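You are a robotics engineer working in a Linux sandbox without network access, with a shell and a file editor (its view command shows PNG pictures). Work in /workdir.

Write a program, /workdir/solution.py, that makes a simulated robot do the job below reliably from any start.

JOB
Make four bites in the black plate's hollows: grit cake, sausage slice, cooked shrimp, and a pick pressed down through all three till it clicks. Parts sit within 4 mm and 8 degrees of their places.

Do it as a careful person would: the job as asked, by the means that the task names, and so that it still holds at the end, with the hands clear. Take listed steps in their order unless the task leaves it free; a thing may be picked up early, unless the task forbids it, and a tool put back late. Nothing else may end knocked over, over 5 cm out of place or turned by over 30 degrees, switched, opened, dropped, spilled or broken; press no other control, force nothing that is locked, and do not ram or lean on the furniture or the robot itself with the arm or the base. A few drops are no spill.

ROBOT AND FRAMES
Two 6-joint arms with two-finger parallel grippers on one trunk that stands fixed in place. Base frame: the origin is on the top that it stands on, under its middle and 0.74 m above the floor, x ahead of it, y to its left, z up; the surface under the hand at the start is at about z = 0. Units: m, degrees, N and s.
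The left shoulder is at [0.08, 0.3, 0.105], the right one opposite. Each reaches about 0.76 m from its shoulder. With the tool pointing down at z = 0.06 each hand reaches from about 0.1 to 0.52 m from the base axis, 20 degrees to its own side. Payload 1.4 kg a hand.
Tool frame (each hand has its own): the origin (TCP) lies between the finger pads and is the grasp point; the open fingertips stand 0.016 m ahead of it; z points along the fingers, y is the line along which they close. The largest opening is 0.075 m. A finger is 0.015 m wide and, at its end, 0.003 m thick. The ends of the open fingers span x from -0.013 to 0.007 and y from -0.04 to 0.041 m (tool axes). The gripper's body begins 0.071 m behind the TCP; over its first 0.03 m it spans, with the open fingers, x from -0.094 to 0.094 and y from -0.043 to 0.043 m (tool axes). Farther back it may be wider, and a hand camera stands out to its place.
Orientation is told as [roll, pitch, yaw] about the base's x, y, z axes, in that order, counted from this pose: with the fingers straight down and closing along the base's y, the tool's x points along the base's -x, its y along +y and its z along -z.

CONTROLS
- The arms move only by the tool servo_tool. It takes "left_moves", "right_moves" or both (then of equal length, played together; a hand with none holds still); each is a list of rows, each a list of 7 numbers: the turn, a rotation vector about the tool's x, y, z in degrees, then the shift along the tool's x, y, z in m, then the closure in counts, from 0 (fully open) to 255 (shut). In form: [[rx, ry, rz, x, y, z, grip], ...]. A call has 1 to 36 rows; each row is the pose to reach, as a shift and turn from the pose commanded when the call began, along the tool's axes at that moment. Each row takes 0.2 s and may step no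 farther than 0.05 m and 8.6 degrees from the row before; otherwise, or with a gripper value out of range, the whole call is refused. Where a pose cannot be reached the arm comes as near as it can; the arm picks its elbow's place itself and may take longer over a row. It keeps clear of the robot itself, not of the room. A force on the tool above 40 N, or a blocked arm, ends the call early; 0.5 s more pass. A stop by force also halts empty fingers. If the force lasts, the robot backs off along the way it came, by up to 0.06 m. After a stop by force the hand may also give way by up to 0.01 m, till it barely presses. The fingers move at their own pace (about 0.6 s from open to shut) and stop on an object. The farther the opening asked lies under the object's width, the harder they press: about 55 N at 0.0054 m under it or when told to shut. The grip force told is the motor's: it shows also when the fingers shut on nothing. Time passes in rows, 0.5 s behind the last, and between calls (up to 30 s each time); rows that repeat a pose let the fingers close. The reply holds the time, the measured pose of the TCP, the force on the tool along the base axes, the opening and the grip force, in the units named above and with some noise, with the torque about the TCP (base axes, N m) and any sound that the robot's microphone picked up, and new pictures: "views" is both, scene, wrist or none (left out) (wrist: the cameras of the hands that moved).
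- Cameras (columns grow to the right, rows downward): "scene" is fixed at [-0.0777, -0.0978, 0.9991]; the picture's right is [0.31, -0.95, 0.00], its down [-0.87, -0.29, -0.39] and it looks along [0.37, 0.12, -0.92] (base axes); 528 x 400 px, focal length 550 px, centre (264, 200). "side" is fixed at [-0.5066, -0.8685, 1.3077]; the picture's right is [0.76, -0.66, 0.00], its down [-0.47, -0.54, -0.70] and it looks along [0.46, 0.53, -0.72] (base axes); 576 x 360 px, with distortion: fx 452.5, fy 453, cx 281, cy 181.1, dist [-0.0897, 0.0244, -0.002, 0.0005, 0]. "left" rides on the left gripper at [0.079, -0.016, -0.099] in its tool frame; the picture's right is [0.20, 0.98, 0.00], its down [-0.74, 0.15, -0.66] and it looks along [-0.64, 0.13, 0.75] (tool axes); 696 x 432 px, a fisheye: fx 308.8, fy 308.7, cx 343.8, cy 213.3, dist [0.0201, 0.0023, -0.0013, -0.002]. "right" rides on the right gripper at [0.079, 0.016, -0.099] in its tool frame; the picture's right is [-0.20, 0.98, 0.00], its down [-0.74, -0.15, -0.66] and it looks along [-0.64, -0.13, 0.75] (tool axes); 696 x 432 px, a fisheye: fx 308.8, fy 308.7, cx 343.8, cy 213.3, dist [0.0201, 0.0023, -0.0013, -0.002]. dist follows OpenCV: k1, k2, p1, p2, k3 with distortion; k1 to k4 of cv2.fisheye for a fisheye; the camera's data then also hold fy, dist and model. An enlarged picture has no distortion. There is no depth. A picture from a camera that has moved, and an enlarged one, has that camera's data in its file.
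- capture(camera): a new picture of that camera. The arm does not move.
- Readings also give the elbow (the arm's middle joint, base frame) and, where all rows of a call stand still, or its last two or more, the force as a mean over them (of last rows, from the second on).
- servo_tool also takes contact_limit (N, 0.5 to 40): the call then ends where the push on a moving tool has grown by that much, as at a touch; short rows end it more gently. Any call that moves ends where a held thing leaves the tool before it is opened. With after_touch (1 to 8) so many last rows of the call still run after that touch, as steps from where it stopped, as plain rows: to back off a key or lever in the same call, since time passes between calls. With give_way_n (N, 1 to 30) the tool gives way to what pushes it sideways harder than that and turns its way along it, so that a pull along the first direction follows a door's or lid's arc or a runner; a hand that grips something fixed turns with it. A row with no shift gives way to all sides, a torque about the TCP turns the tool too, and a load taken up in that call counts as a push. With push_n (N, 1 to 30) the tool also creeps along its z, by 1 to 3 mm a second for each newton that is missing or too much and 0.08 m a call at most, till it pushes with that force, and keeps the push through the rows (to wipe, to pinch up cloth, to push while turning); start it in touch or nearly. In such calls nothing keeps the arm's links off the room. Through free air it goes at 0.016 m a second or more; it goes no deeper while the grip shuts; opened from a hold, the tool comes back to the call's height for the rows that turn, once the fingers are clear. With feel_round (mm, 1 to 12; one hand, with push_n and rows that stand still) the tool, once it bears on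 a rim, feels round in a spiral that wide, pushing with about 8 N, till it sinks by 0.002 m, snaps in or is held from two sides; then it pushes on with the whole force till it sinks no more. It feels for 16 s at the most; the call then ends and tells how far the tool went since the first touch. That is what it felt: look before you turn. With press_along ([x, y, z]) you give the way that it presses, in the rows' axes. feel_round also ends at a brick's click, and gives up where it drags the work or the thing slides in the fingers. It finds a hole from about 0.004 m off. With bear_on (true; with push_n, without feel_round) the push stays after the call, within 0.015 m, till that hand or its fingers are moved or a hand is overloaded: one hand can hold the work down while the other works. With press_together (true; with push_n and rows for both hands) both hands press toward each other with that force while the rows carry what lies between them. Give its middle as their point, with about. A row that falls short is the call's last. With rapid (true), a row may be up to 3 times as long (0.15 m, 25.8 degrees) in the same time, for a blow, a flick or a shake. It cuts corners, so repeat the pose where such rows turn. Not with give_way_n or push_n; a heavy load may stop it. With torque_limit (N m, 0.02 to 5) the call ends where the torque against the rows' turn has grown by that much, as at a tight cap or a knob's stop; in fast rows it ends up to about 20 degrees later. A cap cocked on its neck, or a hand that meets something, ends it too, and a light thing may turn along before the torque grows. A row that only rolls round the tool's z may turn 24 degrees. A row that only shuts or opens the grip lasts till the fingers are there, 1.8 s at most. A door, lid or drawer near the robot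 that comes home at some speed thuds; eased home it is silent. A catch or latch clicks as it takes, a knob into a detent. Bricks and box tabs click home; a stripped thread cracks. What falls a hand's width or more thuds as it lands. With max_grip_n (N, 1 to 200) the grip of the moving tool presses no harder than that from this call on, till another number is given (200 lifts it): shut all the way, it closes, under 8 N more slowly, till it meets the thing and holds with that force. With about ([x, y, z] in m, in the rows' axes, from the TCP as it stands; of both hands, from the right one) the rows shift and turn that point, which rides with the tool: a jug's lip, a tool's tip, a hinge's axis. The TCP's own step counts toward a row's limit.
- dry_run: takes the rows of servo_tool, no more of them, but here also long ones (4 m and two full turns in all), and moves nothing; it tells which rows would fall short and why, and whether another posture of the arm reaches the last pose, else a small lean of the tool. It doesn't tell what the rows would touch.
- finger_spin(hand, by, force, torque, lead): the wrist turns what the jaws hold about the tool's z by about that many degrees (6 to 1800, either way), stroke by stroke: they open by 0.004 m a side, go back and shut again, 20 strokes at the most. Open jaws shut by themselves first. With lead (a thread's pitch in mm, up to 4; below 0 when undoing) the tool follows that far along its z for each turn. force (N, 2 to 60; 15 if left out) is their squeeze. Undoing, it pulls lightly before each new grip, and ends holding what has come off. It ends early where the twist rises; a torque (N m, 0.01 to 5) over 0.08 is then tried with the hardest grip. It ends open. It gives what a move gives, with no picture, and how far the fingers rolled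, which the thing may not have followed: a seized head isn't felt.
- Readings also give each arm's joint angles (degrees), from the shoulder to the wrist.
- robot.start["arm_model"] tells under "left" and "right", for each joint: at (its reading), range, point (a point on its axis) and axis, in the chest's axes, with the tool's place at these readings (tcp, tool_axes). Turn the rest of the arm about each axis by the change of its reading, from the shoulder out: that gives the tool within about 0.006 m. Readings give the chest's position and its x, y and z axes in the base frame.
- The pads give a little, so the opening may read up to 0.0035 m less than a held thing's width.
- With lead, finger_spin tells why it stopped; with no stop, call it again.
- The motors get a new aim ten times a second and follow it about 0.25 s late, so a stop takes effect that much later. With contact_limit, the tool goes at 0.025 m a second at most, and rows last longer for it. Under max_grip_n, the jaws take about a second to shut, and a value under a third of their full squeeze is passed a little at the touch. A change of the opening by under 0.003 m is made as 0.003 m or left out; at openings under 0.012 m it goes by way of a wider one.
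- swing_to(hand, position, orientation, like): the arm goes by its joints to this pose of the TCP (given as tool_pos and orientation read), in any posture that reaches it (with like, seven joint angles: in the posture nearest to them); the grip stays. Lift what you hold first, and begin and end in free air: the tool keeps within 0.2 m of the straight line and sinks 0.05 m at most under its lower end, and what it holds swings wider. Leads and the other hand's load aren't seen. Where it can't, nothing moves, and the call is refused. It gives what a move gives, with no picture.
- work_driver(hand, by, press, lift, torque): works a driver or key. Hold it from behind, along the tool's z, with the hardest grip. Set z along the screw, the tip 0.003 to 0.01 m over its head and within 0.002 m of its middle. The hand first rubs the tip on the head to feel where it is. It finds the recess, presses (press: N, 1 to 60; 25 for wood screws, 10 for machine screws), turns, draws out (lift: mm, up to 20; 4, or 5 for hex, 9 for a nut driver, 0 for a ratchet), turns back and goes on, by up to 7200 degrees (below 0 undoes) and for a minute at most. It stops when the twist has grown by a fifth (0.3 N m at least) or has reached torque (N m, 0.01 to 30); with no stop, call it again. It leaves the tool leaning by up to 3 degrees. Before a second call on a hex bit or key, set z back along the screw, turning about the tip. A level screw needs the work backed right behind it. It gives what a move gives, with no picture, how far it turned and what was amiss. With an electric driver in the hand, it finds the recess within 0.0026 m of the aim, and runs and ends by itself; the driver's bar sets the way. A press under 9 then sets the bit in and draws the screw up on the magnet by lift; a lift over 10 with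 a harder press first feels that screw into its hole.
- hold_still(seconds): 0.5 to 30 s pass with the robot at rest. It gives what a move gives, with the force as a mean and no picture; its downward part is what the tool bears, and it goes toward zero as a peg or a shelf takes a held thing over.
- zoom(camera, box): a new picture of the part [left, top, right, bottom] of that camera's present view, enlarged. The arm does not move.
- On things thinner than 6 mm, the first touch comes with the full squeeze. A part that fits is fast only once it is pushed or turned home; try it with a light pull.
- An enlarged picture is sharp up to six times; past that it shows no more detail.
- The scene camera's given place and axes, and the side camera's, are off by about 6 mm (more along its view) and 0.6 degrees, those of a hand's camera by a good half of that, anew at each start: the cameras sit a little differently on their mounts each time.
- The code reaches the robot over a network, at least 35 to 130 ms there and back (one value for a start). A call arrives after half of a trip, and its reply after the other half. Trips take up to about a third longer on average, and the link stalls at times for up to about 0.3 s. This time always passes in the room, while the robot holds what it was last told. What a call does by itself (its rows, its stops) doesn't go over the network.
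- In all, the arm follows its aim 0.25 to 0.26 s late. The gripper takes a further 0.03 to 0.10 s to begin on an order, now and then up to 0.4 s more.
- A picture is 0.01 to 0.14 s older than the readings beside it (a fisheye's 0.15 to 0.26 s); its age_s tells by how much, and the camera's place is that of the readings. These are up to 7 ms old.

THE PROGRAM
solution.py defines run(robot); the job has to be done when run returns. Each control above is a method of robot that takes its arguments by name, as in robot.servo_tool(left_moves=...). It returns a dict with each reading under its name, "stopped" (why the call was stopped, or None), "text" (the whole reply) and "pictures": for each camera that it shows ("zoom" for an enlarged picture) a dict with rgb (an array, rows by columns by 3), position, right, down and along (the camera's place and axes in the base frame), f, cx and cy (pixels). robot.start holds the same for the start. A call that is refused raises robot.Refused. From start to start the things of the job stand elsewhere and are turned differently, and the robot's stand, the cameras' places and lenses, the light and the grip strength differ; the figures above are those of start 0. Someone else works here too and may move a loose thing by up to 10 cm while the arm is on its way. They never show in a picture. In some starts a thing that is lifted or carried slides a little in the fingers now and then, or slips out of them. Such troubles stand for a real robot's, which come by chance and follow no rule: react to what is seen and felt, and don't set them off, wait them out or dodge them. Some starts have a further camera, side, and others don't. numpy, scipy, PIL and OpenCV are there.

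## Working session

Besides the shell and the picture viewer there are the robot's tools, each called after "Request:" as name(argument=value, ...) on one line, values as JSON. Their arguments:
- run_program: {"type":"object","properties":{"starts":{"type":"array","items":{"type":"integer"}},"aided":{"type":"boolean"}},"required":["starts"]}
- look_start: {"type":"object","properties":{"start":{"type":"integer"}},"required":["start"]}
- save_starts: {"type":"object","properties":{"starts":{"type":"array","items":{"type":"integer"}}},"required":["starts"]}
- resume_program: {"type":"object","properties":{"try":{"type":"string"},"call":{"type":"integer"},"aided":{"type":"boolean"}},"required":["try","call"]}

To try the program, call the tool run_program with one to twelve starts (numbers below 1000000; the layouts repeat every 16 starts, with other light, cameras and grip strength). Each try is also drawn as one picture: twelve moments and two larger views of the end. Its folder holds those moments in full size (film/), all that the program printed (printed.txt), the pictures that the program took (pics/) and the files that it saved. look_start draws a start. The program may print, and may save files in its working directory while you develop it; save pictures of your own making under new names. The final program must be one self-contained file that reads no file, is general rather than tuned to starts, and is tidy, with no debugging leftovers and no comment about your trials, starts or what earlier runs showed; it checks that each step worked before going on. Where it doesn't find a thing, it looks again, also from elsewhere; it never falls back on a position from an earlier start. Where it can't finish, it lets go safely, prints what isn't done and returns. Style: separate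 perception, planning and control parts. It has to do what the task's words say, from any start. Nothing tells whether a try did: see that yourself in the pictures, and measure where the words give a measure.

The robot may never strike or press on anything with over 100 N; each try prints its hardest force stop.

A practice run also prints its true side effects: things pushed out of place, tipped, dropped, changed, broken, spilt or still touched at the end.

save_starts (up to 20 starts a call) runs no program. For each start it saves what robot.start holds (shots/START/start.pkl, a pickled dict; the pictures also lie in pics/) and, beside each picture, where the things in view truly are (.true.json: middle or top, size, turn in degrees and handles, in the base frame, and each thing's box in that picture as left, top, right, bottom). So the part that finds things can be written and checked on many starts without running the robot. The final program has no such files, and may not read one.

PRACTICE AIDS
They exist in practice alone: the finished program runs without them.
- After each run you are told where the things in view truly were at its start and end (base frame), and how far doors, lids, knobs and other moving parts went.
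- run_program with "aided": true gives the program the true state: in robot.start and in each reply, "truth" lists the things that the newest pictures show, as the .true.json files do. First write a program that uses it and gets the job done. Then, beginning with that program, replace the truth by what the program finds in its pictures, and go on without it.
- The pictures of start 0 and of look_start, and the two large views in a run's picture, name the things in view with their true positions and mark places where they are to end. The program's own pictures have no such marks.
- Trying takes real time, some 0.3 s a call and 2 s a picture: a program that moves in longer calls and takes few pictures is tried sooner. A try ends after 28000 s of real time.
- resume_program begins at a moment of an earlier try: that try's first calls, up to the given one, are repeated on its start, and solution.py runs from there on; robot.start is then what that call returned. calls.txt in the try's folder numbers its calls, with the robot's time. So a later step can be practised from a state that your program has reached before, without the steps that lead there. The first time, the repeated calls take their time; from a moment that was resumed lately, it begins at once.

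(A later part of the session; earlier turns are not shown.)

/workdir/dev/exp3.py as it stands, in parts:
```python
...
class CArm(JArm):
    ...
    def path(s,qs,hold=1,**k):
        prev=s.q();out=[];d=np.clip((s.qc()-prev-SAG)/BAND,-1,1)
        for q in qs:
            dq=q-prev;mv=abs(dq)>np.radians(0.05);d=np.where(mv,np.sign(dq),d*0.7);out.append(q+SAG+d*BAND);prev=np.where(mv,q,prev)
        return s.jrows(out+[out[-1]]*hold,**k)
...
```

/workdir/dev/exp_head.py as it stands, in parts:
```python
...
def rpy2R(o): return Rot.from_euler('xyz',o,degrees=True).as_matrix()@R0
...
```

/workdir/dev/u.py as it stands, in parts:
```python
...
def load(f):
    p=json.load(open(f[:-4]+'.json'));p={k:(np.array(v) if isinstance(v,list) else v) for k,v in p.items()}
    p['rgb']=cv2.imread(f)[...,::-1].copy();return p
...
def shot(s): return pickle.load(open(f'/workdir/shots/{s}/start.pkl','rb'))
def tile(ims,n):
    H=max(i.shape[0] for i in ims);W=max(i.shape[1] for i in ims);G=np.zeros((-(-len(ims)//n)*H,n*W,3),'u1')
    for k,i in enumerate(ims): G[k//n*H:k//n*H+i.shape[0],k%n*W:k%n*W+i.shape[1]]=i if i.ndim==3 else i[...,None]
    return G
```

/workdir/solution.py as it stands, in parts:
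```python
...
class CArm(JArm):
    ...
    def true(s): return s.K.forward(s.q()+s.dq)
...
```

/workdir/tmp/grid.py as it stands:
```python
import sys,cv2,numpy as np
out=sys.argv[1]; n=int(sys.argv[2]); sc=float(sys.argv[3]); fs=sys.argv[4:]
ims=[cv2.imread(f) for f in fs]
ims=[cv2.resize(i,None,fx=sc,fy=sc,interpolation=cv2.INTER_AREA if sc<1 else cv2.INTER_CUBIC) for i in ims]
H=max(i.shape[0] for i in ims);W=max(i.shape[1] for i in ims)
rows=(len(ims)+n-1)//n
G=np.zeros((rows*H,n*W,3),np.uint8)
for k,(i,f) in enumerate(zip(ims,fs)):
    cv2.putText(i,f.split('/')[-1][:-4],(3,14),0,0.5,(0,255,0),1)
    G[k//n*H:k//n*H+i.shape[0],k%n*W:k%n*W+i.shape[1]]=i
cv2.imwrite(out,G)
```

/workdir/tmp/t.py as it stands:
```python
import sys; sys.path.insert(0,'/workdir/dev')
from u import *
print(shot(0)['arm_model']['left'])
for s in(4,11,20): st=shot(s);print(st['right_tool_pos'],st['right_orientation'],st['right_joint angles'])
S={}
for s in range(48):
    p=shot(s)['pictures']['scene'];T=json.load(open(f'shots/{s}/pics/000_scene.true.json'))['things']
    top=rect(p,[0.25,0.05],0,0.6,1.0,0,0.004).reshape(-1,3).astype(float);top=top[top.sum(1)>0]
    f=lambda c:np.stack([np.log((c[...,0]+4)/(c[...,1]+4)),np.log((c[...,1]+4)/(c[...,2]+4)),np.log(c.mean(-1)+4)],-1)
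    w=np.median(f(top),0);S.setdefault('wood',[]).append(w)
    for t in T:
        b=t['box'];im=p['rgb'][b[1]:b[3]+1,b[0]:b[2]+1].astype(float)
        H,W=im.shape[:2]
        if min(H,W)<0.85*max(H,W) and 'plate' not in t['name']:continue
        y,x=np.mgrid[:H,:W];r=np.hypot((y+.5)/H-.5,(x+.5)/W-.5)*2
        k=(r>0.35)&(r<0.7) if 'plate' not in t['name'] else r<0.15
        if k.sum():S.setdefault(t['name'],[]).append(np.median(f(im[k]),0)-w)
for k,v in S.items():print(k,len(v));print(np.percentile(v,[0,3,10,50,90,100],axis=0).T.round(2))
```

```bash
cd /workdir && grep -E "saus" runs/007_start0/printed.txt | cut -c1-170 | head -12; grep -n "saus" runs/007_start0/solution.py; sed -i "s/    for t in T:/    for t in T:\n        if 'box' not in t: continue/" tmp/t.py; python tmp/t.py | tail -n +5
```

```text
   look saus [0.378, 0.432, 0.005] -38.0 0 [0.0, 0.01] tcp [0.3787 0.4319 0.0535] F [1.8, 1.3, 0.1] 0.0611 0.0
   down saus [0.377, 0.432, 0.005] -38.0 0 [0.0, 0.01] tcp [0.3774 0.4315 0.0178] F [-1.1, 0.0, 0.6] 0.0611 0.0
   shut saus [0.374, 0.441, 0.005] -40.0 0 [0.0, 0.01] tcp [0.3773 0.4314 0.0177] F [-1.6, -0.5, 1.1] 0.0383 7.3
   lifted saus [0.375, 0.441, 0.075] -40.0 0 [0.07, 0.08] tcp [0.3771 0.4321 0.088 ] F [-0.1, -1.3, -2.4] 0.0383 7.1
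   over saus [0.283, 0.123, 0.087] -90.0 1 [0.082, 0.093] tcp [0.2798 0.1258 0.0997] F [4.4, -2.3, 0.9] 0.0383 7.1
   hover saus [0.278, 0.127, 0.057] -90.0 1 [0.052, 0.063] tcp [0.2759 0.1306 0.0694] F [3.2, -2.7, 1.7] 0.0383 7.6
   hover saus [0.279, 0.129, 0.04] -90.0 1 [0.035, 0.046] tcp [0.2769 0.1319 0.0527] F [-4.2, 2.2, -0.7] 0.0383 7.3
   hover saus [0.279, 0.128, 0.037] -90.0 1 [0.032, 0.043] tcp [0.2773 0.1312 0.0496] F [0.4, -0.5, -1.4] 0.0383 7.9
   set saus [0.28, 0.128, 0.033] -90.0 1 [0.027, 0.038] tcp [0.2779 0.131  0.045 ] F [-0.3, -0.6, 2.0] 0.0383 7.3
   open saus [0.28, 0.128, 0.032] -90.0 0 [0.027, 0.037] tcp [0.2772 0.1315 0.0439] F [-0.1, 0.4, 1.6] 0.0624 0.1
   after saus [0.28, 0.128, 0.032] -90.0 0 [0.027, 0.037] tcp [0.2757 0.1312 0.089 ] F [-0.9, -0.4, -2.0] 0.0624 0.0
193:    t=move(L,'saus',[0.378,0.432,0],20,H+[0,0,z],-30,0.0185,0.005,0.062,4)
wood 48
[[0.16 0.17 0.18 0.21 0.24 0.27]
 [0.23 0.28 0.31 0.35 0.38 0.41]
 [4.74 4.74 4.78 4.9  5.09 5.14]]
long stoneware plate 48
[[-0.11 -0.11 -0.1  -0.09 -0.08 -0.08]
 [-0.23 -0.22 -0.22 -0.21 -0.2  -0.19]
 [-0.69 -0.66 -0.64 -0.55 -0.21 -0.06]]
sausage slice 166
[[-0.22  0.    0.25  0.52  0.61  0.69]
 [-0.33 -0.2  -0.13  0.05  0.11  0.18]
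 [-1.13 -0.94 -0.72 -0.44 -0.08  0.61]]
cooked shrimp 110
[[ 0.02  0.05  0.09  0.13  0.22  0.26]
 [-0.15 -0.11 -0.09 -0.05 -0.01  0.01]
 [-0.41  0.01  0.06  0.12  0.17  0.19]]
grit cake 168
[[-0.01  0.02  0.05  0.07  0.11  0.14]
 [-0.05  0.28  0.29  0.34  0.4   0.53]
 [-0.81 -0.59 -0.36  0.09  0.17  0.22]]
bamboo pick 40
[[ 0.27  0.32  0.36  0.5   0.96  1.1 ]
 [-0.01 -0.01  0.02  0.09  0.12  0.19]
 [-1.23 -1.06 -0.89 -0.68 -0.61 -0.57]]
```

```bash
mkdir -p /workdir/src && cd /workdir && cat > src/a_geometry.py <<'E'
"""Builds four shrimp and grit bites on the black plate.

The file has four parts: geometry (poses, sizes), perception (pictures to poses), planning (grasps
and routes) and control (the arms and the steps of the job). Lengths are in metres and angles in
radians. A pose is a 4 x 4 matrix; a part's pose lies in the middle of its underside.
"""
import itertools
from collections import namedtuple
from dataclasses import dataclass, field

import cv2
import numpy as np
from scipy.ndimage import gaussian_filter1d
from scipy.optimize import least_squares, linear_sum_assignment
from scipy.sparse.csgraph import dijkstra
from scipy.spatial.transform import Rotation

# ======================================================================================== geometry

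DEG = np.pi / 180
UP = np.array([0.0, 0.0, 1.0])


def turn(vector):
    """Rotation matrices for rotation vectors."""
    vector = np.array(vector, float)
    return Rotation.from_rotvec(vector.reshape(-1, 3)).as_matrix().reshape(vector.shape + (3,))


def turn_vector(matrix):
    """Rotation vectors for rotation matrices or poses."""
    matrix = np.array(matrix[..., :3, :3])
    return Rotation.from_matrix(matrix.reshape(-1, 3, 3)).as_rotvec().reshape(matrix.shape[:-1])


def frame(position=(0, 0, 0), axes=np.eye(3)):
    position, axes = np.asarray(position, float), np.asarray(axes, float)
    pose = np.zeros(np.broadcast_shapes(position.shape[:-1], axes.shape[:-2]) + (4, 4))
    pose[..., :3, :3], pose[..., :3, 3], pose[..., 3, 3] = axes, position, 1
    return pose


def level(position, yaw=0.0):
    """An upright pose."""
    return frame(position, turn(np.multiply.outer(yaw, UP)))


def inverse(pose):
    return np.linalg.inv(pose)


def origin(pose):
    return pose[..., :3, 3]


def heading(pose):
    return np.arctan2(pose[..., 1, 0] - pose[..., 0, 1], pose[..., 0, 0] + pose[..., 1, 1])


def tilt(pose):
    return np.arccos(np.clip(pose[..., 2, 2], -1, 1))


def apply(pose, points):
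    return np.asarray(points, float) @ np.swapaxes(pose[..., :3, :3], -1, -2) + (
        origin(pose)[..., None, :] if pose.ndim > 2 else origin(pose))


def shifted(pose, shift):
    return frame(origin(pose) + shift, pose[..., :3, :3])


def nudged(pose, step):
    """The pose shifted by step[:3] and turned about its origin by step[3:], both in base axes."""
    return frame(origin(pose) + step[..., :3], turn(step[..., 3:]) @ pose[..., :3, :3])


def difference(pose, other):
    """The step that nudges other to pose."""
    spin = turn_vector(pose[..., :3, :3] @ np.swapaxes(other[..., :3, :3], -1, -2))
    return np.concatenate([origin(pose) - origin(other), spin], -1)


def apart(pose, other):
    """Distance as seen from above."""
    return np.linalg.norm((origin(pose) - origin(other))[..., :2], axis=-1)


def wrap(angle):
    return (angle + np.pi) % (2 * np.pi) - np.pi


def ring(radius, height, count=48):
    angles = np.arange(count) * 2 * np.pi / count
    return np.column_stack([radius * np.cos(angles), radius * np.sin(angles), np.full(count, height)])
E
cat > src/c1_kinematics.py <<'E'


# ======================================================================================== planning

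class Kinematics:
    """One arm. Its angles are azimuth, shoulder, elbow, wrist pitch, wrist yaw and roll."""

    def __init__(self, model, chest):
        moving = np.ptp(model["range"], axis=1) > 0
        points = np.array(model["point"])[moving] + chest
        axes = np.array(model["axis"])[moving]
        tool = frame(np.add(model["tcp"], chest), turn(turn_vector(np.transpose(model["tool_axes"]))))
        wrist = points[5] + axes[5] * ((points[4] - points[5]) @ axes[5])
        self.base = points[0] * [1, 1, 0]
        self.shoulder = np.linalg.norm((points[1] - self.base)[:2]), points[1, 2]
        self.links = np.linalg.norm(np.diff([*points[1:4], wrist], axis=0), axis=1)
        self.hand = tool[:3, :3].T @ (origin(tool) - wrist)
        angles = self.inverse(tool)
        signs = np.sign(np.sum(self.jacobian(angles)[3:].T * axes, axis=1))
        travel = (np.array(model["range"]).T - model["at"])[:, moving] * DEG
        self.low, self.high = np.sort(angles + signs * travel, axis=0)

    @staticmethod
    def bearings(azimuth):
        cos, sin = np.cos(azimuth), np.sin(azimuth)
        return np.stack([cos, sin, 0 * cos], -1), np.stack([-sin, cos, 0 * cos], -1)

    def chain(self, angles):
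        """The tool's pose, the joints (shoulder, elbow, forearm's end, wrist) and the wrist's outward side."""
        out, across = self.bearings(angles[..., 0])
        joints = [self.base + self.shoulder[0] * out + self.shoulder[1] * UP]
        for index, length in enumerate(self.links):
            pitch = angles[..., 1:index + 2].sum(-1, keepdims=True)
            along = np.sin(pitch) * out + np.cos(pitch) * UP
            joints.append(joints[-1] + length * along)
        normal = np.cos(pitch) * out - np.sin(pitch) * UP
        yaw, roll = angles[..., 4:5], angles[..., 5:6]
        z = np.cos(yaw) * along + np.sin(yaw) * across
        x = np.cos(roll) * normal - np.sin(roll) * np.cross(z, normal)
        axes = np.stack([x, np.cross(z, x), z], -1)
        return frame(joints[-1] + axes @ self.hand, axes), joints, -normal

    def forward(self, angles):
        return self.chain(angles)[0]

    def inverse(self, tool):
        """The angles for tool poses; NaN where the arm is too short."""
        x, y, z = (tool[..., :3, index] for index in range(3))
        wrist = origin(tool) - tool[..., :3, :3] @ self.hand - self.base
        azimuth = np.arctan2(wrist[..., 1], wrist[..., 0])
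        out, across = self.bearings(azimuth)
        pitch = np.arctan2(np.sum(z * out, -1), z[..., 2]) % (2 * np.pi)
        upper, fore, last = self.links
        reach = np.sum(wrist * out, -1) - last * np.sin(pitch) - self.shoulder[0]
        rise = wrist[..., 2] - last * np.cos(pitch) - self.shoulder[1]
        cosine = (reach ** 2 + rise ** 2 - upper ** 2 - fore ** 2) / (2 * upper * fore)
        elbow = np.arccos(np.where(abs(cosine) < 1, cosine, np.nan))
        shoulder = np.arctan2(reach, rise) - np.arctan2(fore * np.sin(elbow), upper + fore * cosine)
        normal = np.cos(pitch)[..., None] * out - np.sin(pitch)[..., None] * UP
        return np.stack([azimuth, shoulder, elbow, pitch - shoulder - elbow, np.arcsin(np.sum(z * across, -1)),
                         np.arctan2(np.sum(normal * y, -1), np.sum(normal * x, -1))], -1)

    def jacobian(self, angles):
        return difference(self.forward(angles + 1e-5 * np.eye(6)), self.forward(angles)).T / 1e-5

    def margin(self, angles):
        """How far the nearest joint is from its end; negative out of reach."""
        return np.nan_to_num(np.minimum(angles - self.low, self.high - angles).min(-1), nan=-1.0)
E
cat > tmp/t.py <<'E'
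import sys; sys.path.insert(0,'/workdir/dev')
import u,pickle
exec(open('src/a_geometry.py').read());exec(open('src/c1_kinematics.py').read())
L=pickle.load(open('runs/007_start0/log.pkl','rb'))
for h in('left','right'):
    st=u.shot(0);K=Kinematics(st['arm_model'][h],st['chest position']);print(K.base,K.shoulder,K.links,K.hand,K.low/DEG,K.high/DEG)
    for l in L[::25]:
        r=l['r']
        if h+'_tool_pos' in r:
            T=frame(r[h+'_tool_pos'],u.rpy2R(r[h+'_orientation']));q=K.inverse(T);print(q/DEG,r[h+'_joint angles'],abs(K.forward(q)-T).max())
E
python tmp/t.py; ls runs/006_start0/pics; python tmp/grid.py tmp/a.png 2 1 runs/006_start0/pics/162_zoom.png runs/006_start0/pics/165_zoom.png runs/006_start0/pics/169_zoom.png runs/006_start0/pics/168_right.png
```

```text
[0.06 0.3  0.  ] (np.float64(0.020000999975001255), np.float64(0.1051)) [0.264 0.252 0.074] [ 0.044 -0.     0.166] [-172.998  -88.011  -11.722  -74.261  -87.999 -118.006] [148.002 117.989 161.278 101.739  88.001 117.994]
[-0.462 24.936 62.169 94.689 -0.521  0.662] [0.5, 25.0, 0.0, 75.7, 81.1, 89.5, 0.7] 2.220446049250313e-16
[-35.783  14.083  96.99   71.232  -0.113   7.777] [35.8, 14.1, 0.0, 110.6, 57.5, 89.9, 7.7] 3.3306690738754696e-16
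[-35.552  12.582  93.452  76.656  -0.251   7.443] [35.5, 12.6, 0.0, 107.1, 62.9, 89.7, 7.4] 3.191891195797325e-16
[-26.436  26.168  66.423  80.808   6.454  34.883] [26.4, 26.3, 0.0, 80.0, 67.2, 96.5, 34.9] 1.3877787807814457e-16
[ 14.543 -11.637 101.346  83.025  -0.997  -2.324] [-14.5, -11.6, 0.0, 115.0, 69.3, 89.0, -2.2] 4.996003610813204e-16
[ 0.06 -0.3   0.  ] (np.float64(0.020000999975001255), np.float64(0.1051)) [0.264 0.252 0.074] [ 0.044 -0.     0.166] [-147.996  -88.011  -11.761  -74.231  -88.002 -118.001] [173.004 117.989 161.239 101.769  87.998 117.999]
[ 0.548 25.942 60.096 94.956  0.71  -0.548] [0.5, 26.0, 0.0, 73.8, 81.3, 89.3, 0.5] 1.8388068845354155e-16
[ 0.562 25.98  59.181 95.632  0.708 -0.562] [0.5, 26.0, 0.0, 72.9, 81.9, 89.3, 0.5] 2.3592239273284576e-16
[ 0.562 25.963 59.074 95.656  0.707 -0.562] [0.5, 26.0, 0.0, 72.7, 81.9, 89.3, 0.5] 2.220446049250313e-16
[ 0.548 25.916 59.055 95.622  0.706 -0.548] [0.5, 26.0, 0.0, 72.6, 82.0, 89.3, 0.5] 5.967448757360216e-16
[ 25.359 -24.528 109.083  74.44   -0.37    0.598] [25.4, -24.5, 0.0, 122.8, 60.7, 90.4, -0.6] 2.220446049250313e-16
000_left.json
000_left.png
000_right.json
000_right.png
000_scene.json
000_scene.png
000_side.json
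000_side.png
161_right.json
161_right.png
162_zoom.json
162_zoom.png
165_zoom.json
165_zoom.png
168_right.json
168_right.png
169_zoom.json
169_zoom.png
170_scene.json
170_scene.png
171_side.json
171_side.png
```

View /workdir/tmp/a.png

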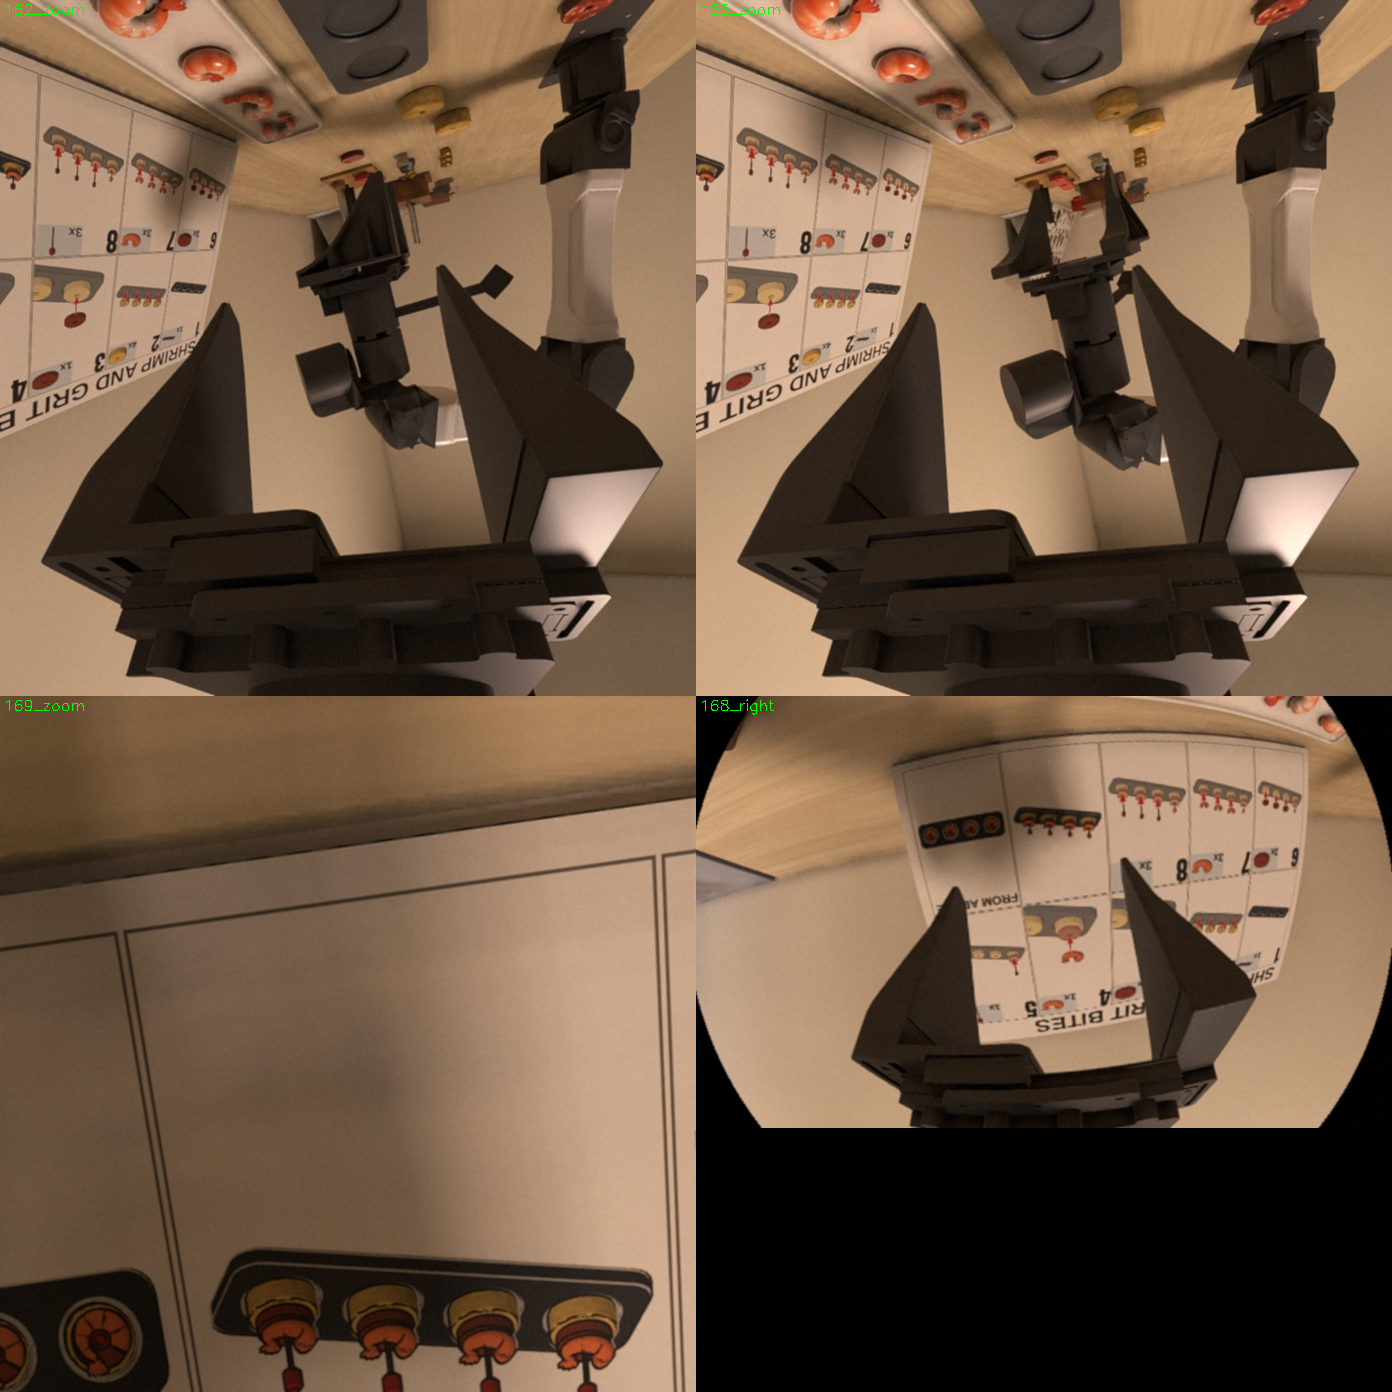

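```bash
cd /workdir && python - <<'E'
s=open('src/c1_kinematics.py').read()
s=s.replace('''        angles = self.inverse(tool)
        signs''','''        self.offsets = np.zeros(6)
        angles = self.inverse(tool)
        signs''')
s=s.replace('''    def margin(self''','''    def true(self, read):
        return read + self.offsets

    def tool(self, read):
        """Where the tool truly is at these readings."""
        return self.forward(self.true(read))

    def solve(self, tool):
        """The readings at which the tool is truly at this pose."""
        return self.inverse(tool) - self.offsets

    def margin(self''')
open('src/c1_kinematics.py','w').write(s)
E
cat > src/c2_room.py <<'E'


Prism = namedtuple("Prism", "pose half corner")

# Balls that stand in for the hand: x, y, z in tool axes, radius, wanted clearance. A finger's y counts from its pad.
FINGER_BALLS = np.array([
    [0.004, 0.002, 0.014, 0.002, 0.002], [-0.005, 0.002, 0.014, 0.002, 0.002], [0.003, 0.004, 0.003, 0.004, 0.008],
    [-0.016, 0.004, 0.002, 0.004, 0.008], [0.0, 0.006, -0.018, 0.007, 0.015], [-0.03, 0.006, -0.02, 0.007, 0.015],
    [-0.005, 0.012, -0.04, 0.012, 0.02], [-0.028, 0.011, -0.04, 0.011, 0.02], [-0.05, 0.01, -0.04, 0.011, 0.02],
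    [-0.01, 0.026, -0.065, 0.018, 0.025], [-0.044, 0.026, -0.065, 0.018, 0.025], [-0.078, 0.026, -0.065, 0.018, 0.025],
    [-0.078, 0.004, -0.064, 0.016, 0.025]])
BODY_BALLS = np.array([
    [-0.044, 0, -0.09, 0.048, 0.025], [-0.044, 0, -0.14, 0.035, 0.025], [-0.044, 0, -0.18, 0.04, 0.025],
    [0.015, 0, -0.115, 0.015, 0.025], [0.05, 0, -0.11, 0.018, 0.025], [0.088, 0.014, -0.108, 0.02, 0.025],
    [0.088, -0.014, -0.108, 0.02, 0.025]])
CLUTTER_HEIGHT = 0.12
LEAST_ROOM = 0.2
JOINT_MARGIN = 3 * DEG


def block(pose, length, width, height, corner=0.0):
    """A box with rounded upright edges that stands on pose."""
    return Prism(pose @ frame([0, 0, height / 2]), np.array([length, width, height]) / 2, corner)


def post(pose, radius, height):
    return block(pose, 2 * radius, 2 * radius, height, radius)


def upright_distance(flat, upright):
    return np.hypot(np.maximum(flat, 0), np.maximum(upright, 0)) + np.minimum(np.maximum(flat, upright), 0)


def robot_prisms(bases, own):
    """The mast, both arms' feet and the other arm as it is parked."""
    prisms = [post(frame(), 0.055, 0.05), post(frame(), 0.04, 0.11), post(frame(axes=turn([0, -15 * DEG, 0])), 0.03, 0.8)]
    for base in bases:
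        prisms += [block(frame(base), 0.072, 0.2, 0.006), post(frame(base), 0.04, 0.06),
                   post(frame(base + 0.05 * UP), 0.055, 0.1)]
        if base is not own:
            prisms.append(post(frame(base + 0.15 * UP), 0.11, 0.3))
    return prisms


class Space:
    """What one arm must keep clear of."""

    def __init__(self, kinematics, prisms, clutter=None):
        self.kinematics, self.clutter = kinematics, clutter
        self.into = inverse(np.array([prism.pose for prism in prisms]))
        self.half = np.array([prism.half for prism in prisms])
        self.corner = np.array([prism.corner for prism in prisms])

    def balls(self, angles, opening, load):
        """Centres for each posture, radii and wanted clearances; then the joints."""
        tool, joints, outward = self.kinematics.chain(self.kinematics.true(angles))
        finger = FINGER_BALLS + [0, opening / 2, 0, 0, 0]
        hand = np.vstack([finger, finger * [1, -1, 1, 1, 1], BODY_BALLS, *load])
        _, elbow, fore, wrist = joints
        arm = np.stack([wrist + 0.062 * outward, fore, *np.linspace(fore, elbow, 5)[1:]], -2)
        sizes = np.vstack([hand[:, 3:], np.tile([0.043, 0.025], (arm.shape[-2], 1))])
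        return np.concatenate([apply(tool, hand[:, :3]), arm], -2), sizes[:, 0], sizes[:, 1], joints

    def distance(self, points):
        """From points to the table top or the nearest prism."""
        nearest = points[..., 2]
        for into, half, corner in zip(self.into, self.half, self.corner):
            beyond = abs(apply(into, points)) - half
            flat = upright_distance(beyond[..., 0] + corner, beyond[..., 1] + corner) - corner
            nearest = np.minimum(nearest, upright_distance(flat, beyond[..., 2]))
        return nearest

    def rate(self, angles, opening, load=()):
        """For each posture the room at its tightest spot (1 is ample) and a cost for being near things."""
        room, cost = np.full(len(angles), -1.0), np.full(len(angles), np.inf)
        within = self.kinematics.margin(angles) > JOINT_MARGIN
        if within.any():
            centres, radii, wanted, (shoulder, elbow, _, _) = self.balls(angles[within], opening, load)
            distance = self.distance(centres)
            upper, from_shoulder = (elbow - shoulder)[:, None], centres[:, :-4] - shoulder[:, None]
            share = np.clip(np.sum(from_shoulder * upper, -1) / np.sum(upper ** 2, -1), 0, 1)
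            to_upper_arm = np.linalg.norm(from_shoulder - share[..., None] * upper, axis=-1) - 0.04
            distance[:, :-4] = np.minimum(distance[:, :-4], to_upper_arm)
            room[within] = ((distance - radii) / wanted).min(-1)
            cost[within] = 4 * np.clip(1 - room[within], 0, None) ** 2
            if self.clutter is not None:
                free = upright_distance(self.clutter.distance(centres), centres[..., 2] - CLUTTER_HEIGHT) - radii
                cost[within] += np.clip(1 - free.min(-1) / 0.025, 0, None) ** 2
        return room, cost


def parked(kinematics, azimuth=100 * DEG):
    """The arm folded up high and turned to its own side."""
    return np.array([azimuth * np.sign(kinematics.base[1]), -20 * DEG, 90 * DEG, 70 * DEG, 0, 0])


def raised(kinematics, angles, height):
    """A posture with the tool higher up, leaning outward as far as the joints ask."""
    tool = kinematics.tool(angles)
    _, across = kinematics.bearings(angles[0])
    steps = np.array([np.r_[height * UP, -lean * DEG * across] for lean in range(0, 60, 5)])
    postures = kinematics.solve(nudged(tool, steps))
    return postures[kinematics.margin(postures) > 2 * JOINT_MARGIN][:1]


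def plan_route(space, start, goal, opening, load=()):
    """Postures that lead from start to goal by straight lines in the joints, or None."""
    kinematics = space.kinematics
    ends = np.array([start, goal])
    postures = [ends] + [raised(kinematics, end, height) for end in ends for height in (0.035, 0.07, 0.13)]
    postures += [[[azimuth, -15 * DEG, elbow * DEG, 70 * DEG, 0, roll]] for elbow in (85, 105)
                 for azimuth, roll in (*ends[:, [0, 5]], ends[:, [0, 5]].mean(0))]
    postures = np.vstack(postures)
    least = min(LEAST_ROOM, space.rate(ends, opening, load)[0].clip(-0.9).min() - 0.05)
    costs = np.zeros((len(postures),) * 2)
    for first, second in itertools.combinations(range(len(postures)), 2):
        span = np.linalg.norm((postures[second] - postures[first]) * [1, 1, 1, 0.6, 0.5, 0.4])
        line = np.linspace(postures[first], postures[second], 4 + int(span / 0.06))[1:-1]
        room, cost = space.rate(line, opening, load)
        if room.min() > least:
            costs[first, second] = 0.1 + span + cost.max() + cost.mean()
        if second == 1 and room.min() > 1 and cost.max() == 0:
            return ends
    _, before = dijkstra(costs, directed=False, indices=1, return_predecessors=True)
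    if before[0] < 0:
        return None
    route = [0]
    while route[-1] != 1:
        route.append(before[route[-1]])
    return postures[route]
E
cat > src/d1_arm.py <<'E'


# ========================================================================================= control

FULL_OPENING = 0.075
FINGERS_DOWN = np.diag([-1.0, 1.0, -1.0])
FRICTION_LAG = np.array([0.25, 0.5, 0.45, 0.6, 0.42, 0.4]) * DEG
STIFFNESS = np.array([80, 150, 70, 40, 20, 10])
ROW_SHIFT, ROW_TURN, MOST_ROWS = 0.04, 7 * DEG, 36


class Setback(Exception):
    """A step did not go as planned; a fresh look may mend it."""


class Arm:
    """Moves one arm by its joints, making up for their friction."""

    def __init__(self, robot, name):
        self.robot, self.name = robot, name
        self.kinematics = Kinematics(robot.start["arm_model"][name], robot.start["chest position"])
        self.note(robot.start)
        self.mount = inverse(self.kinematics.forward(self.angles)) @ camera_pose(robot.start["pictures"][name])
        self.aim = None
        self.closure = 0
        self.way = np.zeros(6)
        self.lag = np.array([-FRICTION_LAG, FRICTION_LAG])
        self.snapped = False

    def note(self, reply):
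        axes = Rotation.from_euler("xyz", reply[f"{self.name}_orientation"], degrees=True).as_matrix() @ FINGERS_DOWN
        self.angles = self.kinematics.inverse(frame(reply[f"{self.name}_tool_pos"], axes))
        self.opening = reply[f"{self.name}_opening"]
        self.squeeze = reply[f"{self.name}_grasp_force"]

    @property
    def tool(self):
        return self.kinematics.tool(self.angles)

    def take_aim(self):
        """Rows count from the commanded pose, which is unknown at the start and after a stop."""
        angles = np.clip(self.angles, self.kinematics.low + 2 * DEG, self.kinematics.high - 2 * DEG)
        pose = self.kinematics.forward(angles)
        orientation = Rotation.from_matrix(pose[:3, :3] @ FINGERS_DOWN).as_euler("xyz", degrees=True)
        try:
            self.note(self.robot.swing_to(hand=self.name, position=origin(pose).tolist(), orientation=orientation.tolist()))
        except self.robot.Refused:
            self.note(self.robot.hold_still(seconds=0.5))
        self.aim, self.way = angles, np.zeros(6)

    def send(self, aims, **options):
        """One row for each posture."""
        for first in range(0, len(aims), MOST_ROWS):
            batch = np.clip(aims[first:first + MOST_ROWS], self.kinematics.low + 1.5 * DEG, self.kinematics.high - 1.5 * DEG)
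            steps = inverse(self.kinematics.forward(self.aim)) @ self.kinematics.forward(batch)
            rows = [[*(turn_vector(step) / DEG).tolist(), *origin(step).tolist(), self.closure] for step in steps]
            try:
                reply = self.robot.servo_tool(**{f"{self.name}_moves": rows}, **options)
            except self.robot.Refused as refusal:
                self.aim = None
                raise Setback(f"the {self.name} arm's move was refused: {refusal}")
            self.note(reply)
            self.aim = batch[-1]
            self.snapped |= any(sound in str(reply.get("heard")) for sound in ("snap", "click"))
            if reply["stopped"] or "out of reach" in reply["text"]:
                self.aim = None
                raise Setback(f"the {self.name} arm stopped: {reply['stopped'] or 'out of reach'}")

    def follow(self, path, free=True):
        """Goes through postures, each joint led by the lag it last showed in that direction."""
        if self.aim is None:
            self.take_aim()
        aims, last, driven = [self.aim], self.angles, np.zeros(6, bool)
        share = np.ones(6)
        for angles in path:
            moving = abs(angles - last) > 0.03 * DEG
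            way = np.where(moving, np.sign(angles - last), self.way)
            share[way != self.way] = 0.85
            lead = np.where(way > 0, self.lag[1], self.lag[0]) * share
            aims.append(np.where(moving, angles + lead, aims[-1]))
            self.way, last, driven = way, np.where(moving, angles, last), driven | moving
        self.send(np.array(aims[1:] + aims[-1:]))
        if free:
            lag = self.way * np.clip(self.way * (self.aim - self.angles), 0.05 * DEG, 2.2 * FRICTION_LAG)
            self.lag[(self.way[driven] > 0).astype(int), driven] = lag[driven]

    def travel(self, route, pace=1.0):
        """Along straight lines in the joints, gathering and losing speed gently."""
        fine = np.vstack([np.linspace(first, second, 40) for first, second in zip([self.angles, *route[1:-1]], route[1:])])
        poses = self.kinematics.forward(fine)
        steps = difference(poses[1:], poses[:-1])
        effort = np.max([np.linalg.norm(steps[:, :3], axis=1) / ROW_SHIFT, np.linalg.norm(steps[:, 3:], axis=1) / ROW_TURN,
                         abs(np.diff(fine, axis=0)).max(1) / ROW_TURN], axis=0)
        marks = np.r_[0, np.cumsum(effort + 1e-9)] / pace
        count = int(marks[-1]) + 4
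        speeds = np.minimum(np.minimum(np.arange(1, count + 1), np.arange(count, 0, -1)), 3)
        stops = np.cumsum(speeds) / speeds.sum() * marks[-1]
        self.follow(np.column_stack([np.interp(stops, marks, column) for column in fine.T]))

    def slide(self, tool, step=0.012, free=True):
        """Straight to a pose of the tool."""
        start = self.tool
        change = difference(tool, start)
        count = 1 + int(max(np.linalg.norm(change[:3]) / step, np.linalg.norm(change[3:]) / (3 * DEG)))
        shares = np.sin(np.arange(1, count + 1) / count * np.pi / 2)
        path = self.kinematics.solve(nudged(start, np.outer(shares, change)))
        if self.kinematics.margin(path).min() < 0:
            raise Setback(f"the {self.name} arm cannot reach there")
        self.follow(path, free)

    def settle(self, tool, within=0.0006):
        """Corrects until the readings agree with a pose of the tool."""
        for _ in range(4):
            miss = difference(tool, self.tool)
            if np.linalg.norm(miss[:3]) < within and np.linalg.norm(miss[3:]) < 0.5 * DEG:
                break
            self.slide(tool)

    def ask_opening(self, opening):
        self.closure = int(np.clip((FULL_OPENING - opening) / FULL_OPENING * 255, 0, 255))

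    def rest(self, rows, **options):
        if self.aim is None:
            self.take_aim()
        self.send(np.tile(self.aim, (rows, 1)), **options)

    def open(self, opening):
        self.ask_opening(opening)
        self.rest(3)

    def shut(self, force):
        self.closure = 255
        self.rest(6, max_grip_n=force)
        for _ in range(3):
            if self.squeeze > 0.5 * force:
                break
            self.rest(3)
E
cat > dev/log.py <<'E'


# ---- dev
import pickle, time, os, traceback
np.set_printoptions(suppress=True, linewidth=200, precision=3)
LOG = []
class Spy:
    def __init__(s, robot):
        s.r = robot; s.start = robot.start; s.Refused = robot.Refused; s.clock = 0; s.truth = robot.start.get('truth'); s.n = 0; s.last = robot.start
    def __getattr__(s, name):
        f = getattr(s.r, name)
        def call(**k):
            r = f(**k); s.n += 1; s.clock = r.get('clock', s.clock); s.last = r
            if r.get('truth'): s.truth = r['truth']
            x = [x for x in r['text'].split('\n') if not x.startswith(('left_', 'right_', 'chest', 'clock', 'taken')) and 'joints allow' not in x and 'times;' not in x]
            if (x or r['stopped']) and name != 'dry_run': print('  !!', s.n, s.clock, name, x, r['stopped'])
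            return r
        return call
def save(): pickle.dump(LOG, open('log.pkl', 'wb'))
E
cat > tmp/run.py <<'E'
def camera_pose(p): return frame(p['position'],np.column_stack([p['right'],p['down'],p['along']]))
def gripR(yaw,lean): return turn([0,0,yaw*DEG])@turn([0,-lean*DEG,0])@FINGERS_DOWN
def run(robot):
    robot=Spy(robot);rng=np.random.default_rng(0)
    A={h:Arm(robot,h) for h in('left','right')};bases=[a.kinematics.base for a in A.values()]
    for a in A.values():
        sp=Space(a.kinematics,robot_prisms(bases,a.kinematics.base));r=plan_route(sp,a.angles,parked(a.kinematics),0.075);print((r/DEG).round());a.travel(r);print(robot.clock)
    a=A['left'];K=a.kinematics;sp=Space(K,robot_prisms(bases,K.base))
    for p,yaw,lean in(((0.25,0.2,0.1),0,0),((0.27,-0.12,0.1),-50,20),((0.3,0.05,0.1),30,10),((0.15,0.45,0.1),60,0)):
        T=frame(p,gripR(yaw,lean));a.travel(plan_route(sp,a.angles,K.solve(T),0.075));print('at',robot.clock,(difference(a.tool,T)*1e3)[:3].round(1))
        for k in range(5):
            d=np.r_[rng.normal(0,0.002,2),[0,-0.02,-0.005,-0.004,0.02][k]];T=shifted(T,d);out=[]
            for i in range(4):
                a.slide(T);e=difference(a.tool,T);out.append('%s %.1f'%((e[:3]*1e3).round(1),np.linalg.norm(e[3:])/DEG))
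                if np.linalg.norm(e[:3])<0.0006 and np.linalg.norm(e[3:])<0.5*DEG:break
            print('  ',' | '.join(out))
        print((a.lag/DEG).round(2).tolist())
E
cat src/a_geometry.py src/c1_kinematics.py src/c2_room.py src/d1_arm.py dev/log.py tmp/run.py > solution.py
```

```text
(no output)
```

Request:
run_program(starts=[16])

```text
start 16: the program ran to its end; ended at 94 s after 76 calls; force stops 0; side effects: none; picture: runs/013_start16/film.png
truly, at the start (base frame, m): long stoneware plate middle [0.274, 0.011, 0.006], turned -92.0 degrees; grit cake middle [0.212, 0.391, 0.01], turned 170.0 degrees; sausage slice middle [0.097, 0.176, 0.005], turned -150.0 degrees; cooked shrimp middle [0.407, 0.193, 0.011], turned -83.0 degrees; grit cake middle [0.114, 0.072, 0.01], turned 99.0 degrees; sausage slice middle [0.378, 0.432, 0.005], turned -38.0 degrees; cooked shrimp middle [0.404, 0.115, 0.011], turned 7.0 degrees; grit cake middle [0.249, 0.272, 0.01], turned -54.0 degrees; sausage slice middle [0.161, -0.103, 0.005], turned -109.0 degrees; cooked shrimp middle [0.399, 0.039, 0.011], turned 122.0 degrees; grit cake middle [-0.003, 0.154, 0.01], turned -169.0 degrees; sausage slice middle [0.157, -0.295, 0.005], turned -13.0 degrees; cooked shrimp middle [0.393, -0.04, 0.011], turned -163.0 degrees; bamboo pick middle [0.245, -0.213, 0.044], turned -123.0 degrees; bamboo pick middle [0.283, -0.238, 0.044], turned -123.0 degrees; bamboo pick middle [0.322, -0.263, 0.044], turned -123.0 degrees
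truly, at the end (base frame, m): long stoneware plate middle [0.274, 0.011, 0.006], turned -92.0 degrees; grit cake middle [0.212, 0.391, 0.01], turned 170.0 degrees; sausage slice middle [0.097, 0.176, 0.005], turned -150.0 degrees; cooked shrimp middle [0.407, 0.193, 0.011], turned -83.0 degrees; grit cake middle [0.114, 0.072, 0.01], turned 99.0 degrees; sausage slice middle [0.378, 0.432, 0.005], turned -38.0 degrees; cooked shrimp middle [0.404, 0.115, 0.011], turned 7.0 degrees; grit cake middle [0.249, 0.272, 0.01], turned -54.0 degrees; sausage slice middle [0.161, -0.103, 0.005], turned -109.0 degrees; cooked shrimp middle [0.399, 0.039, 0.011], turned 122.0 degrees; grit cake middle [-0.003, 0.154, 0.01], turned -169.0 degrees; sausage slice middle [0.157, -0.295, 0.005], turned -13.0 degrees; cooked shrimp middle [0.393, -0.04, 0.011], turned -163.0 degrees; bamboo pick middle [0.245, -0.213, 0.044], turned -123.0 degrees; bamboo pick middle [0.283, -0.238, 0.044], turned -123.0 degrees; bamboo pick middle [0.322, -0.263, 0.044], turned -123.0 degrees
[[ -1.  25.  63.  94.  -0.   1.]
 [100. -20.  90.  70.   0.   0.]]
5.3
[[   1.   26.   60.   95.    1.   -1.]
 [-100.  -20.   90.   70.    0.    0.]]
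10.7
at 15.6 [-0.4 -2.1 -0.3]
   [-1.3 -1.3 -0.4] 0.6 | [ 1.   1.  -0.5] 0.4 | [-0.5  0.7 -0.1] 0.3 | [ 0.6  1.1 -0.3] 0.1
   [-0.1  0.3  2.7] 0.5 | [-0.5  0.5 -1.3] 0.7 | [-0.2  0.1 -1.2] 0.5 | [ 0.2 -0.1  0.5] 0.2
   [ 0.  -0.1 -0.6] 0.2 | [-1.   0.2 -0.2] 0.4 | [-0.3  0.1 -0.2] 0.1
   [ 0.8 -0.4  2.7] 0.3 | [-0.6  0.  -0.7] 0.1 | [-0.9  0.  -1.2] 0.4 | [-0.6 -0.2 -1. ] 0.2
   [ 2.2 -0.3 -0.6] 0.3 | [ 0.9 -0.5  1.6] 0.5 | [0.  0.4 0.3] 0.2
[[-0.31, -0.52, -0.64, -0.66, -0.08, -0.05], [0.14, 0.27, 0.62, 0.6, 0.33, 0.28]]
at 36.6 [-0.5 -3.1  4.8]
   [-1.1  2.6 -1.7] 0.7 | [ 1.1  1.3 -1.7] 0.4 | [-0.3 -0.3 -1.4] 0.1 | [ 1.   0.8 -1.3] 0.4
   [ 2.   2.1 -2.3] 0.4 | [-0.2 -0.3 -0.3] 0.2
   [-0.1  0.1  2.2] 0.4 | [-0.5  0.3  1.7] 0.3 | [1.  0.8 1.3] 0.2 | [-0.4  0.2 -1.2] 0.4
   [ 0.7 -0.5  1.7] 0.1 | [-0.2  1.4 -1.3] 0.3 | [ 0.1 -0.8  0.7] 0.2 | [ 1.  -0.1  0.7] 0.2
   [ 0.2  0.2 -3.5] 0.2 | [-1.1 -0.5  1.1] 0.1 | [ 0.9 -1.1 -0.4] 0.3 | [ 0.5 -1.2 -0.2] 0.3
[[-0.05, -0.94, -0.68, -0.05, -0.05, -0.1], [0.05, 0.68, 0.07, 0.94, 0.05, 0.31]]
at 58.1 [-0.9 -2.   0.7]
   [-0.3  0.1  0.1] 0.3
   [-1.9  0.9  0.3] 0.5 | [ 0.3  0.1 -0.6] 0.2 | [-0.6  0.2  0.7] 0.1 | [-0.2  0.6  0.5] 0.0
   [-1.2 -0.  -2.5] 0.3 | [-0.9  0.7 -1.8] 0.2 | [ 1.6 -1.2  1. ] 0.3 | [ 0.5  0.7 -0. ] 0.2
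   [0.7 0.  2.3] 0.2 | [ 0.1 -0.5  0.1] 0.2
   [-0.5  0.1 -2.9] 0.6 | [1.1 0.6 0.9] 0.3 | [-0.  -0.1  0.5] 0.1
[[-0.05, -0.98, -0.5, -0.3, -0.05, -0.23], [0.05, 0.71, 0.38, 0.51, 0.05, 0.18]]
at 76.4 [0.3 1.7 0.7]
   [-0.3 -0.1  1. ] 0.3 | [-0.2 -0.5 -0.9] 0.3 | [-0.4 -0.9 -0.6] 0.2 | [-0.1 -0.8 -0.6] 0.3
   [ 0.  -1.5  0.4] 0.8 | [-0.3 -0.7 -2.3] 0.5 | [ 0.  -0.4 -0.8] 0.2 | [ 0.2 -0.3  0.3] 0.3
   [0.5 0.4 1. ] 0.5 | [ 0.  -0.9 -0.9] 0.2 | [-0.2 -0.6 -1.3] 0.7 | [ 0.2 -0.4 -0.3] 0.2
   [0.6 0.3 0.8] 0.1 | [-0.6 -0.  -0.2] 0.2 | [-0.4 -0.7 -0.2] 0.2 | [ 0.6 -0.1  0.2] 0.3
   [ 1.1  1.8 -0.2] 0.6 | [-0.1 -0.1 -0.5] 0.4
[[-0.05, -0.49, -0.66, -0.29, -0.1, -0.14], [0.14, 0.28, 0.33, 0.82, 0.25, 0.05]]
```

```bash
cd /workdir && cat > tmp/run.py <<'E'
def camera_pose(p): return frame(p['position'],np.column_stack([p['right'],p['down'],p['along']]))
def gripR(yaw,lean): return turn([0,0,yaw*DEG])@turn([0,-lean*DEG,0])@FINGERS_DOWN
def run(robot):
    robot=Spy(robot);rng=np.random.default_rng(0)
    a=Arm(robot,'left');K=a.kinematics
    T=frame((0.3,0.05,0.1),gripR(-30,10));a.travel([a.angles,K.solve(T)]);q0=a.angles.copy()
    for i in range(4): a.rest(3);print('rest',((a.angles-q0)/DEG).round(2))
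    for js in([0,1],[2,4],[3,5]):
        a.send(np.array([q0]*2));out=[]
        for d in np.r_[np.arange(1,14),np.arange(12,-12,-1)]*0.12:
            q=q0.copy();q[js]+=d*DEG;a.send(np.array([q]*2));out.append(np.r_[d,(a.angles-q0)/DEG])
        out=np.array(out);print('cmd',' '.join('%5.2f'%x for x in out[:,0]))
        for j in range(6):
            if j in js or np.ptp(out[:,j+1])>0.06: print('j%d '%(j+1),' '.join('%5.2f'%x for x in out[:,j+1]))
E
cat src/a_geometry.py src/c1_kinematics.py src/c2_room.py src/d1_arm.py dev/log.py tmp/run.py > solution.py
```

```text
(no output)
```

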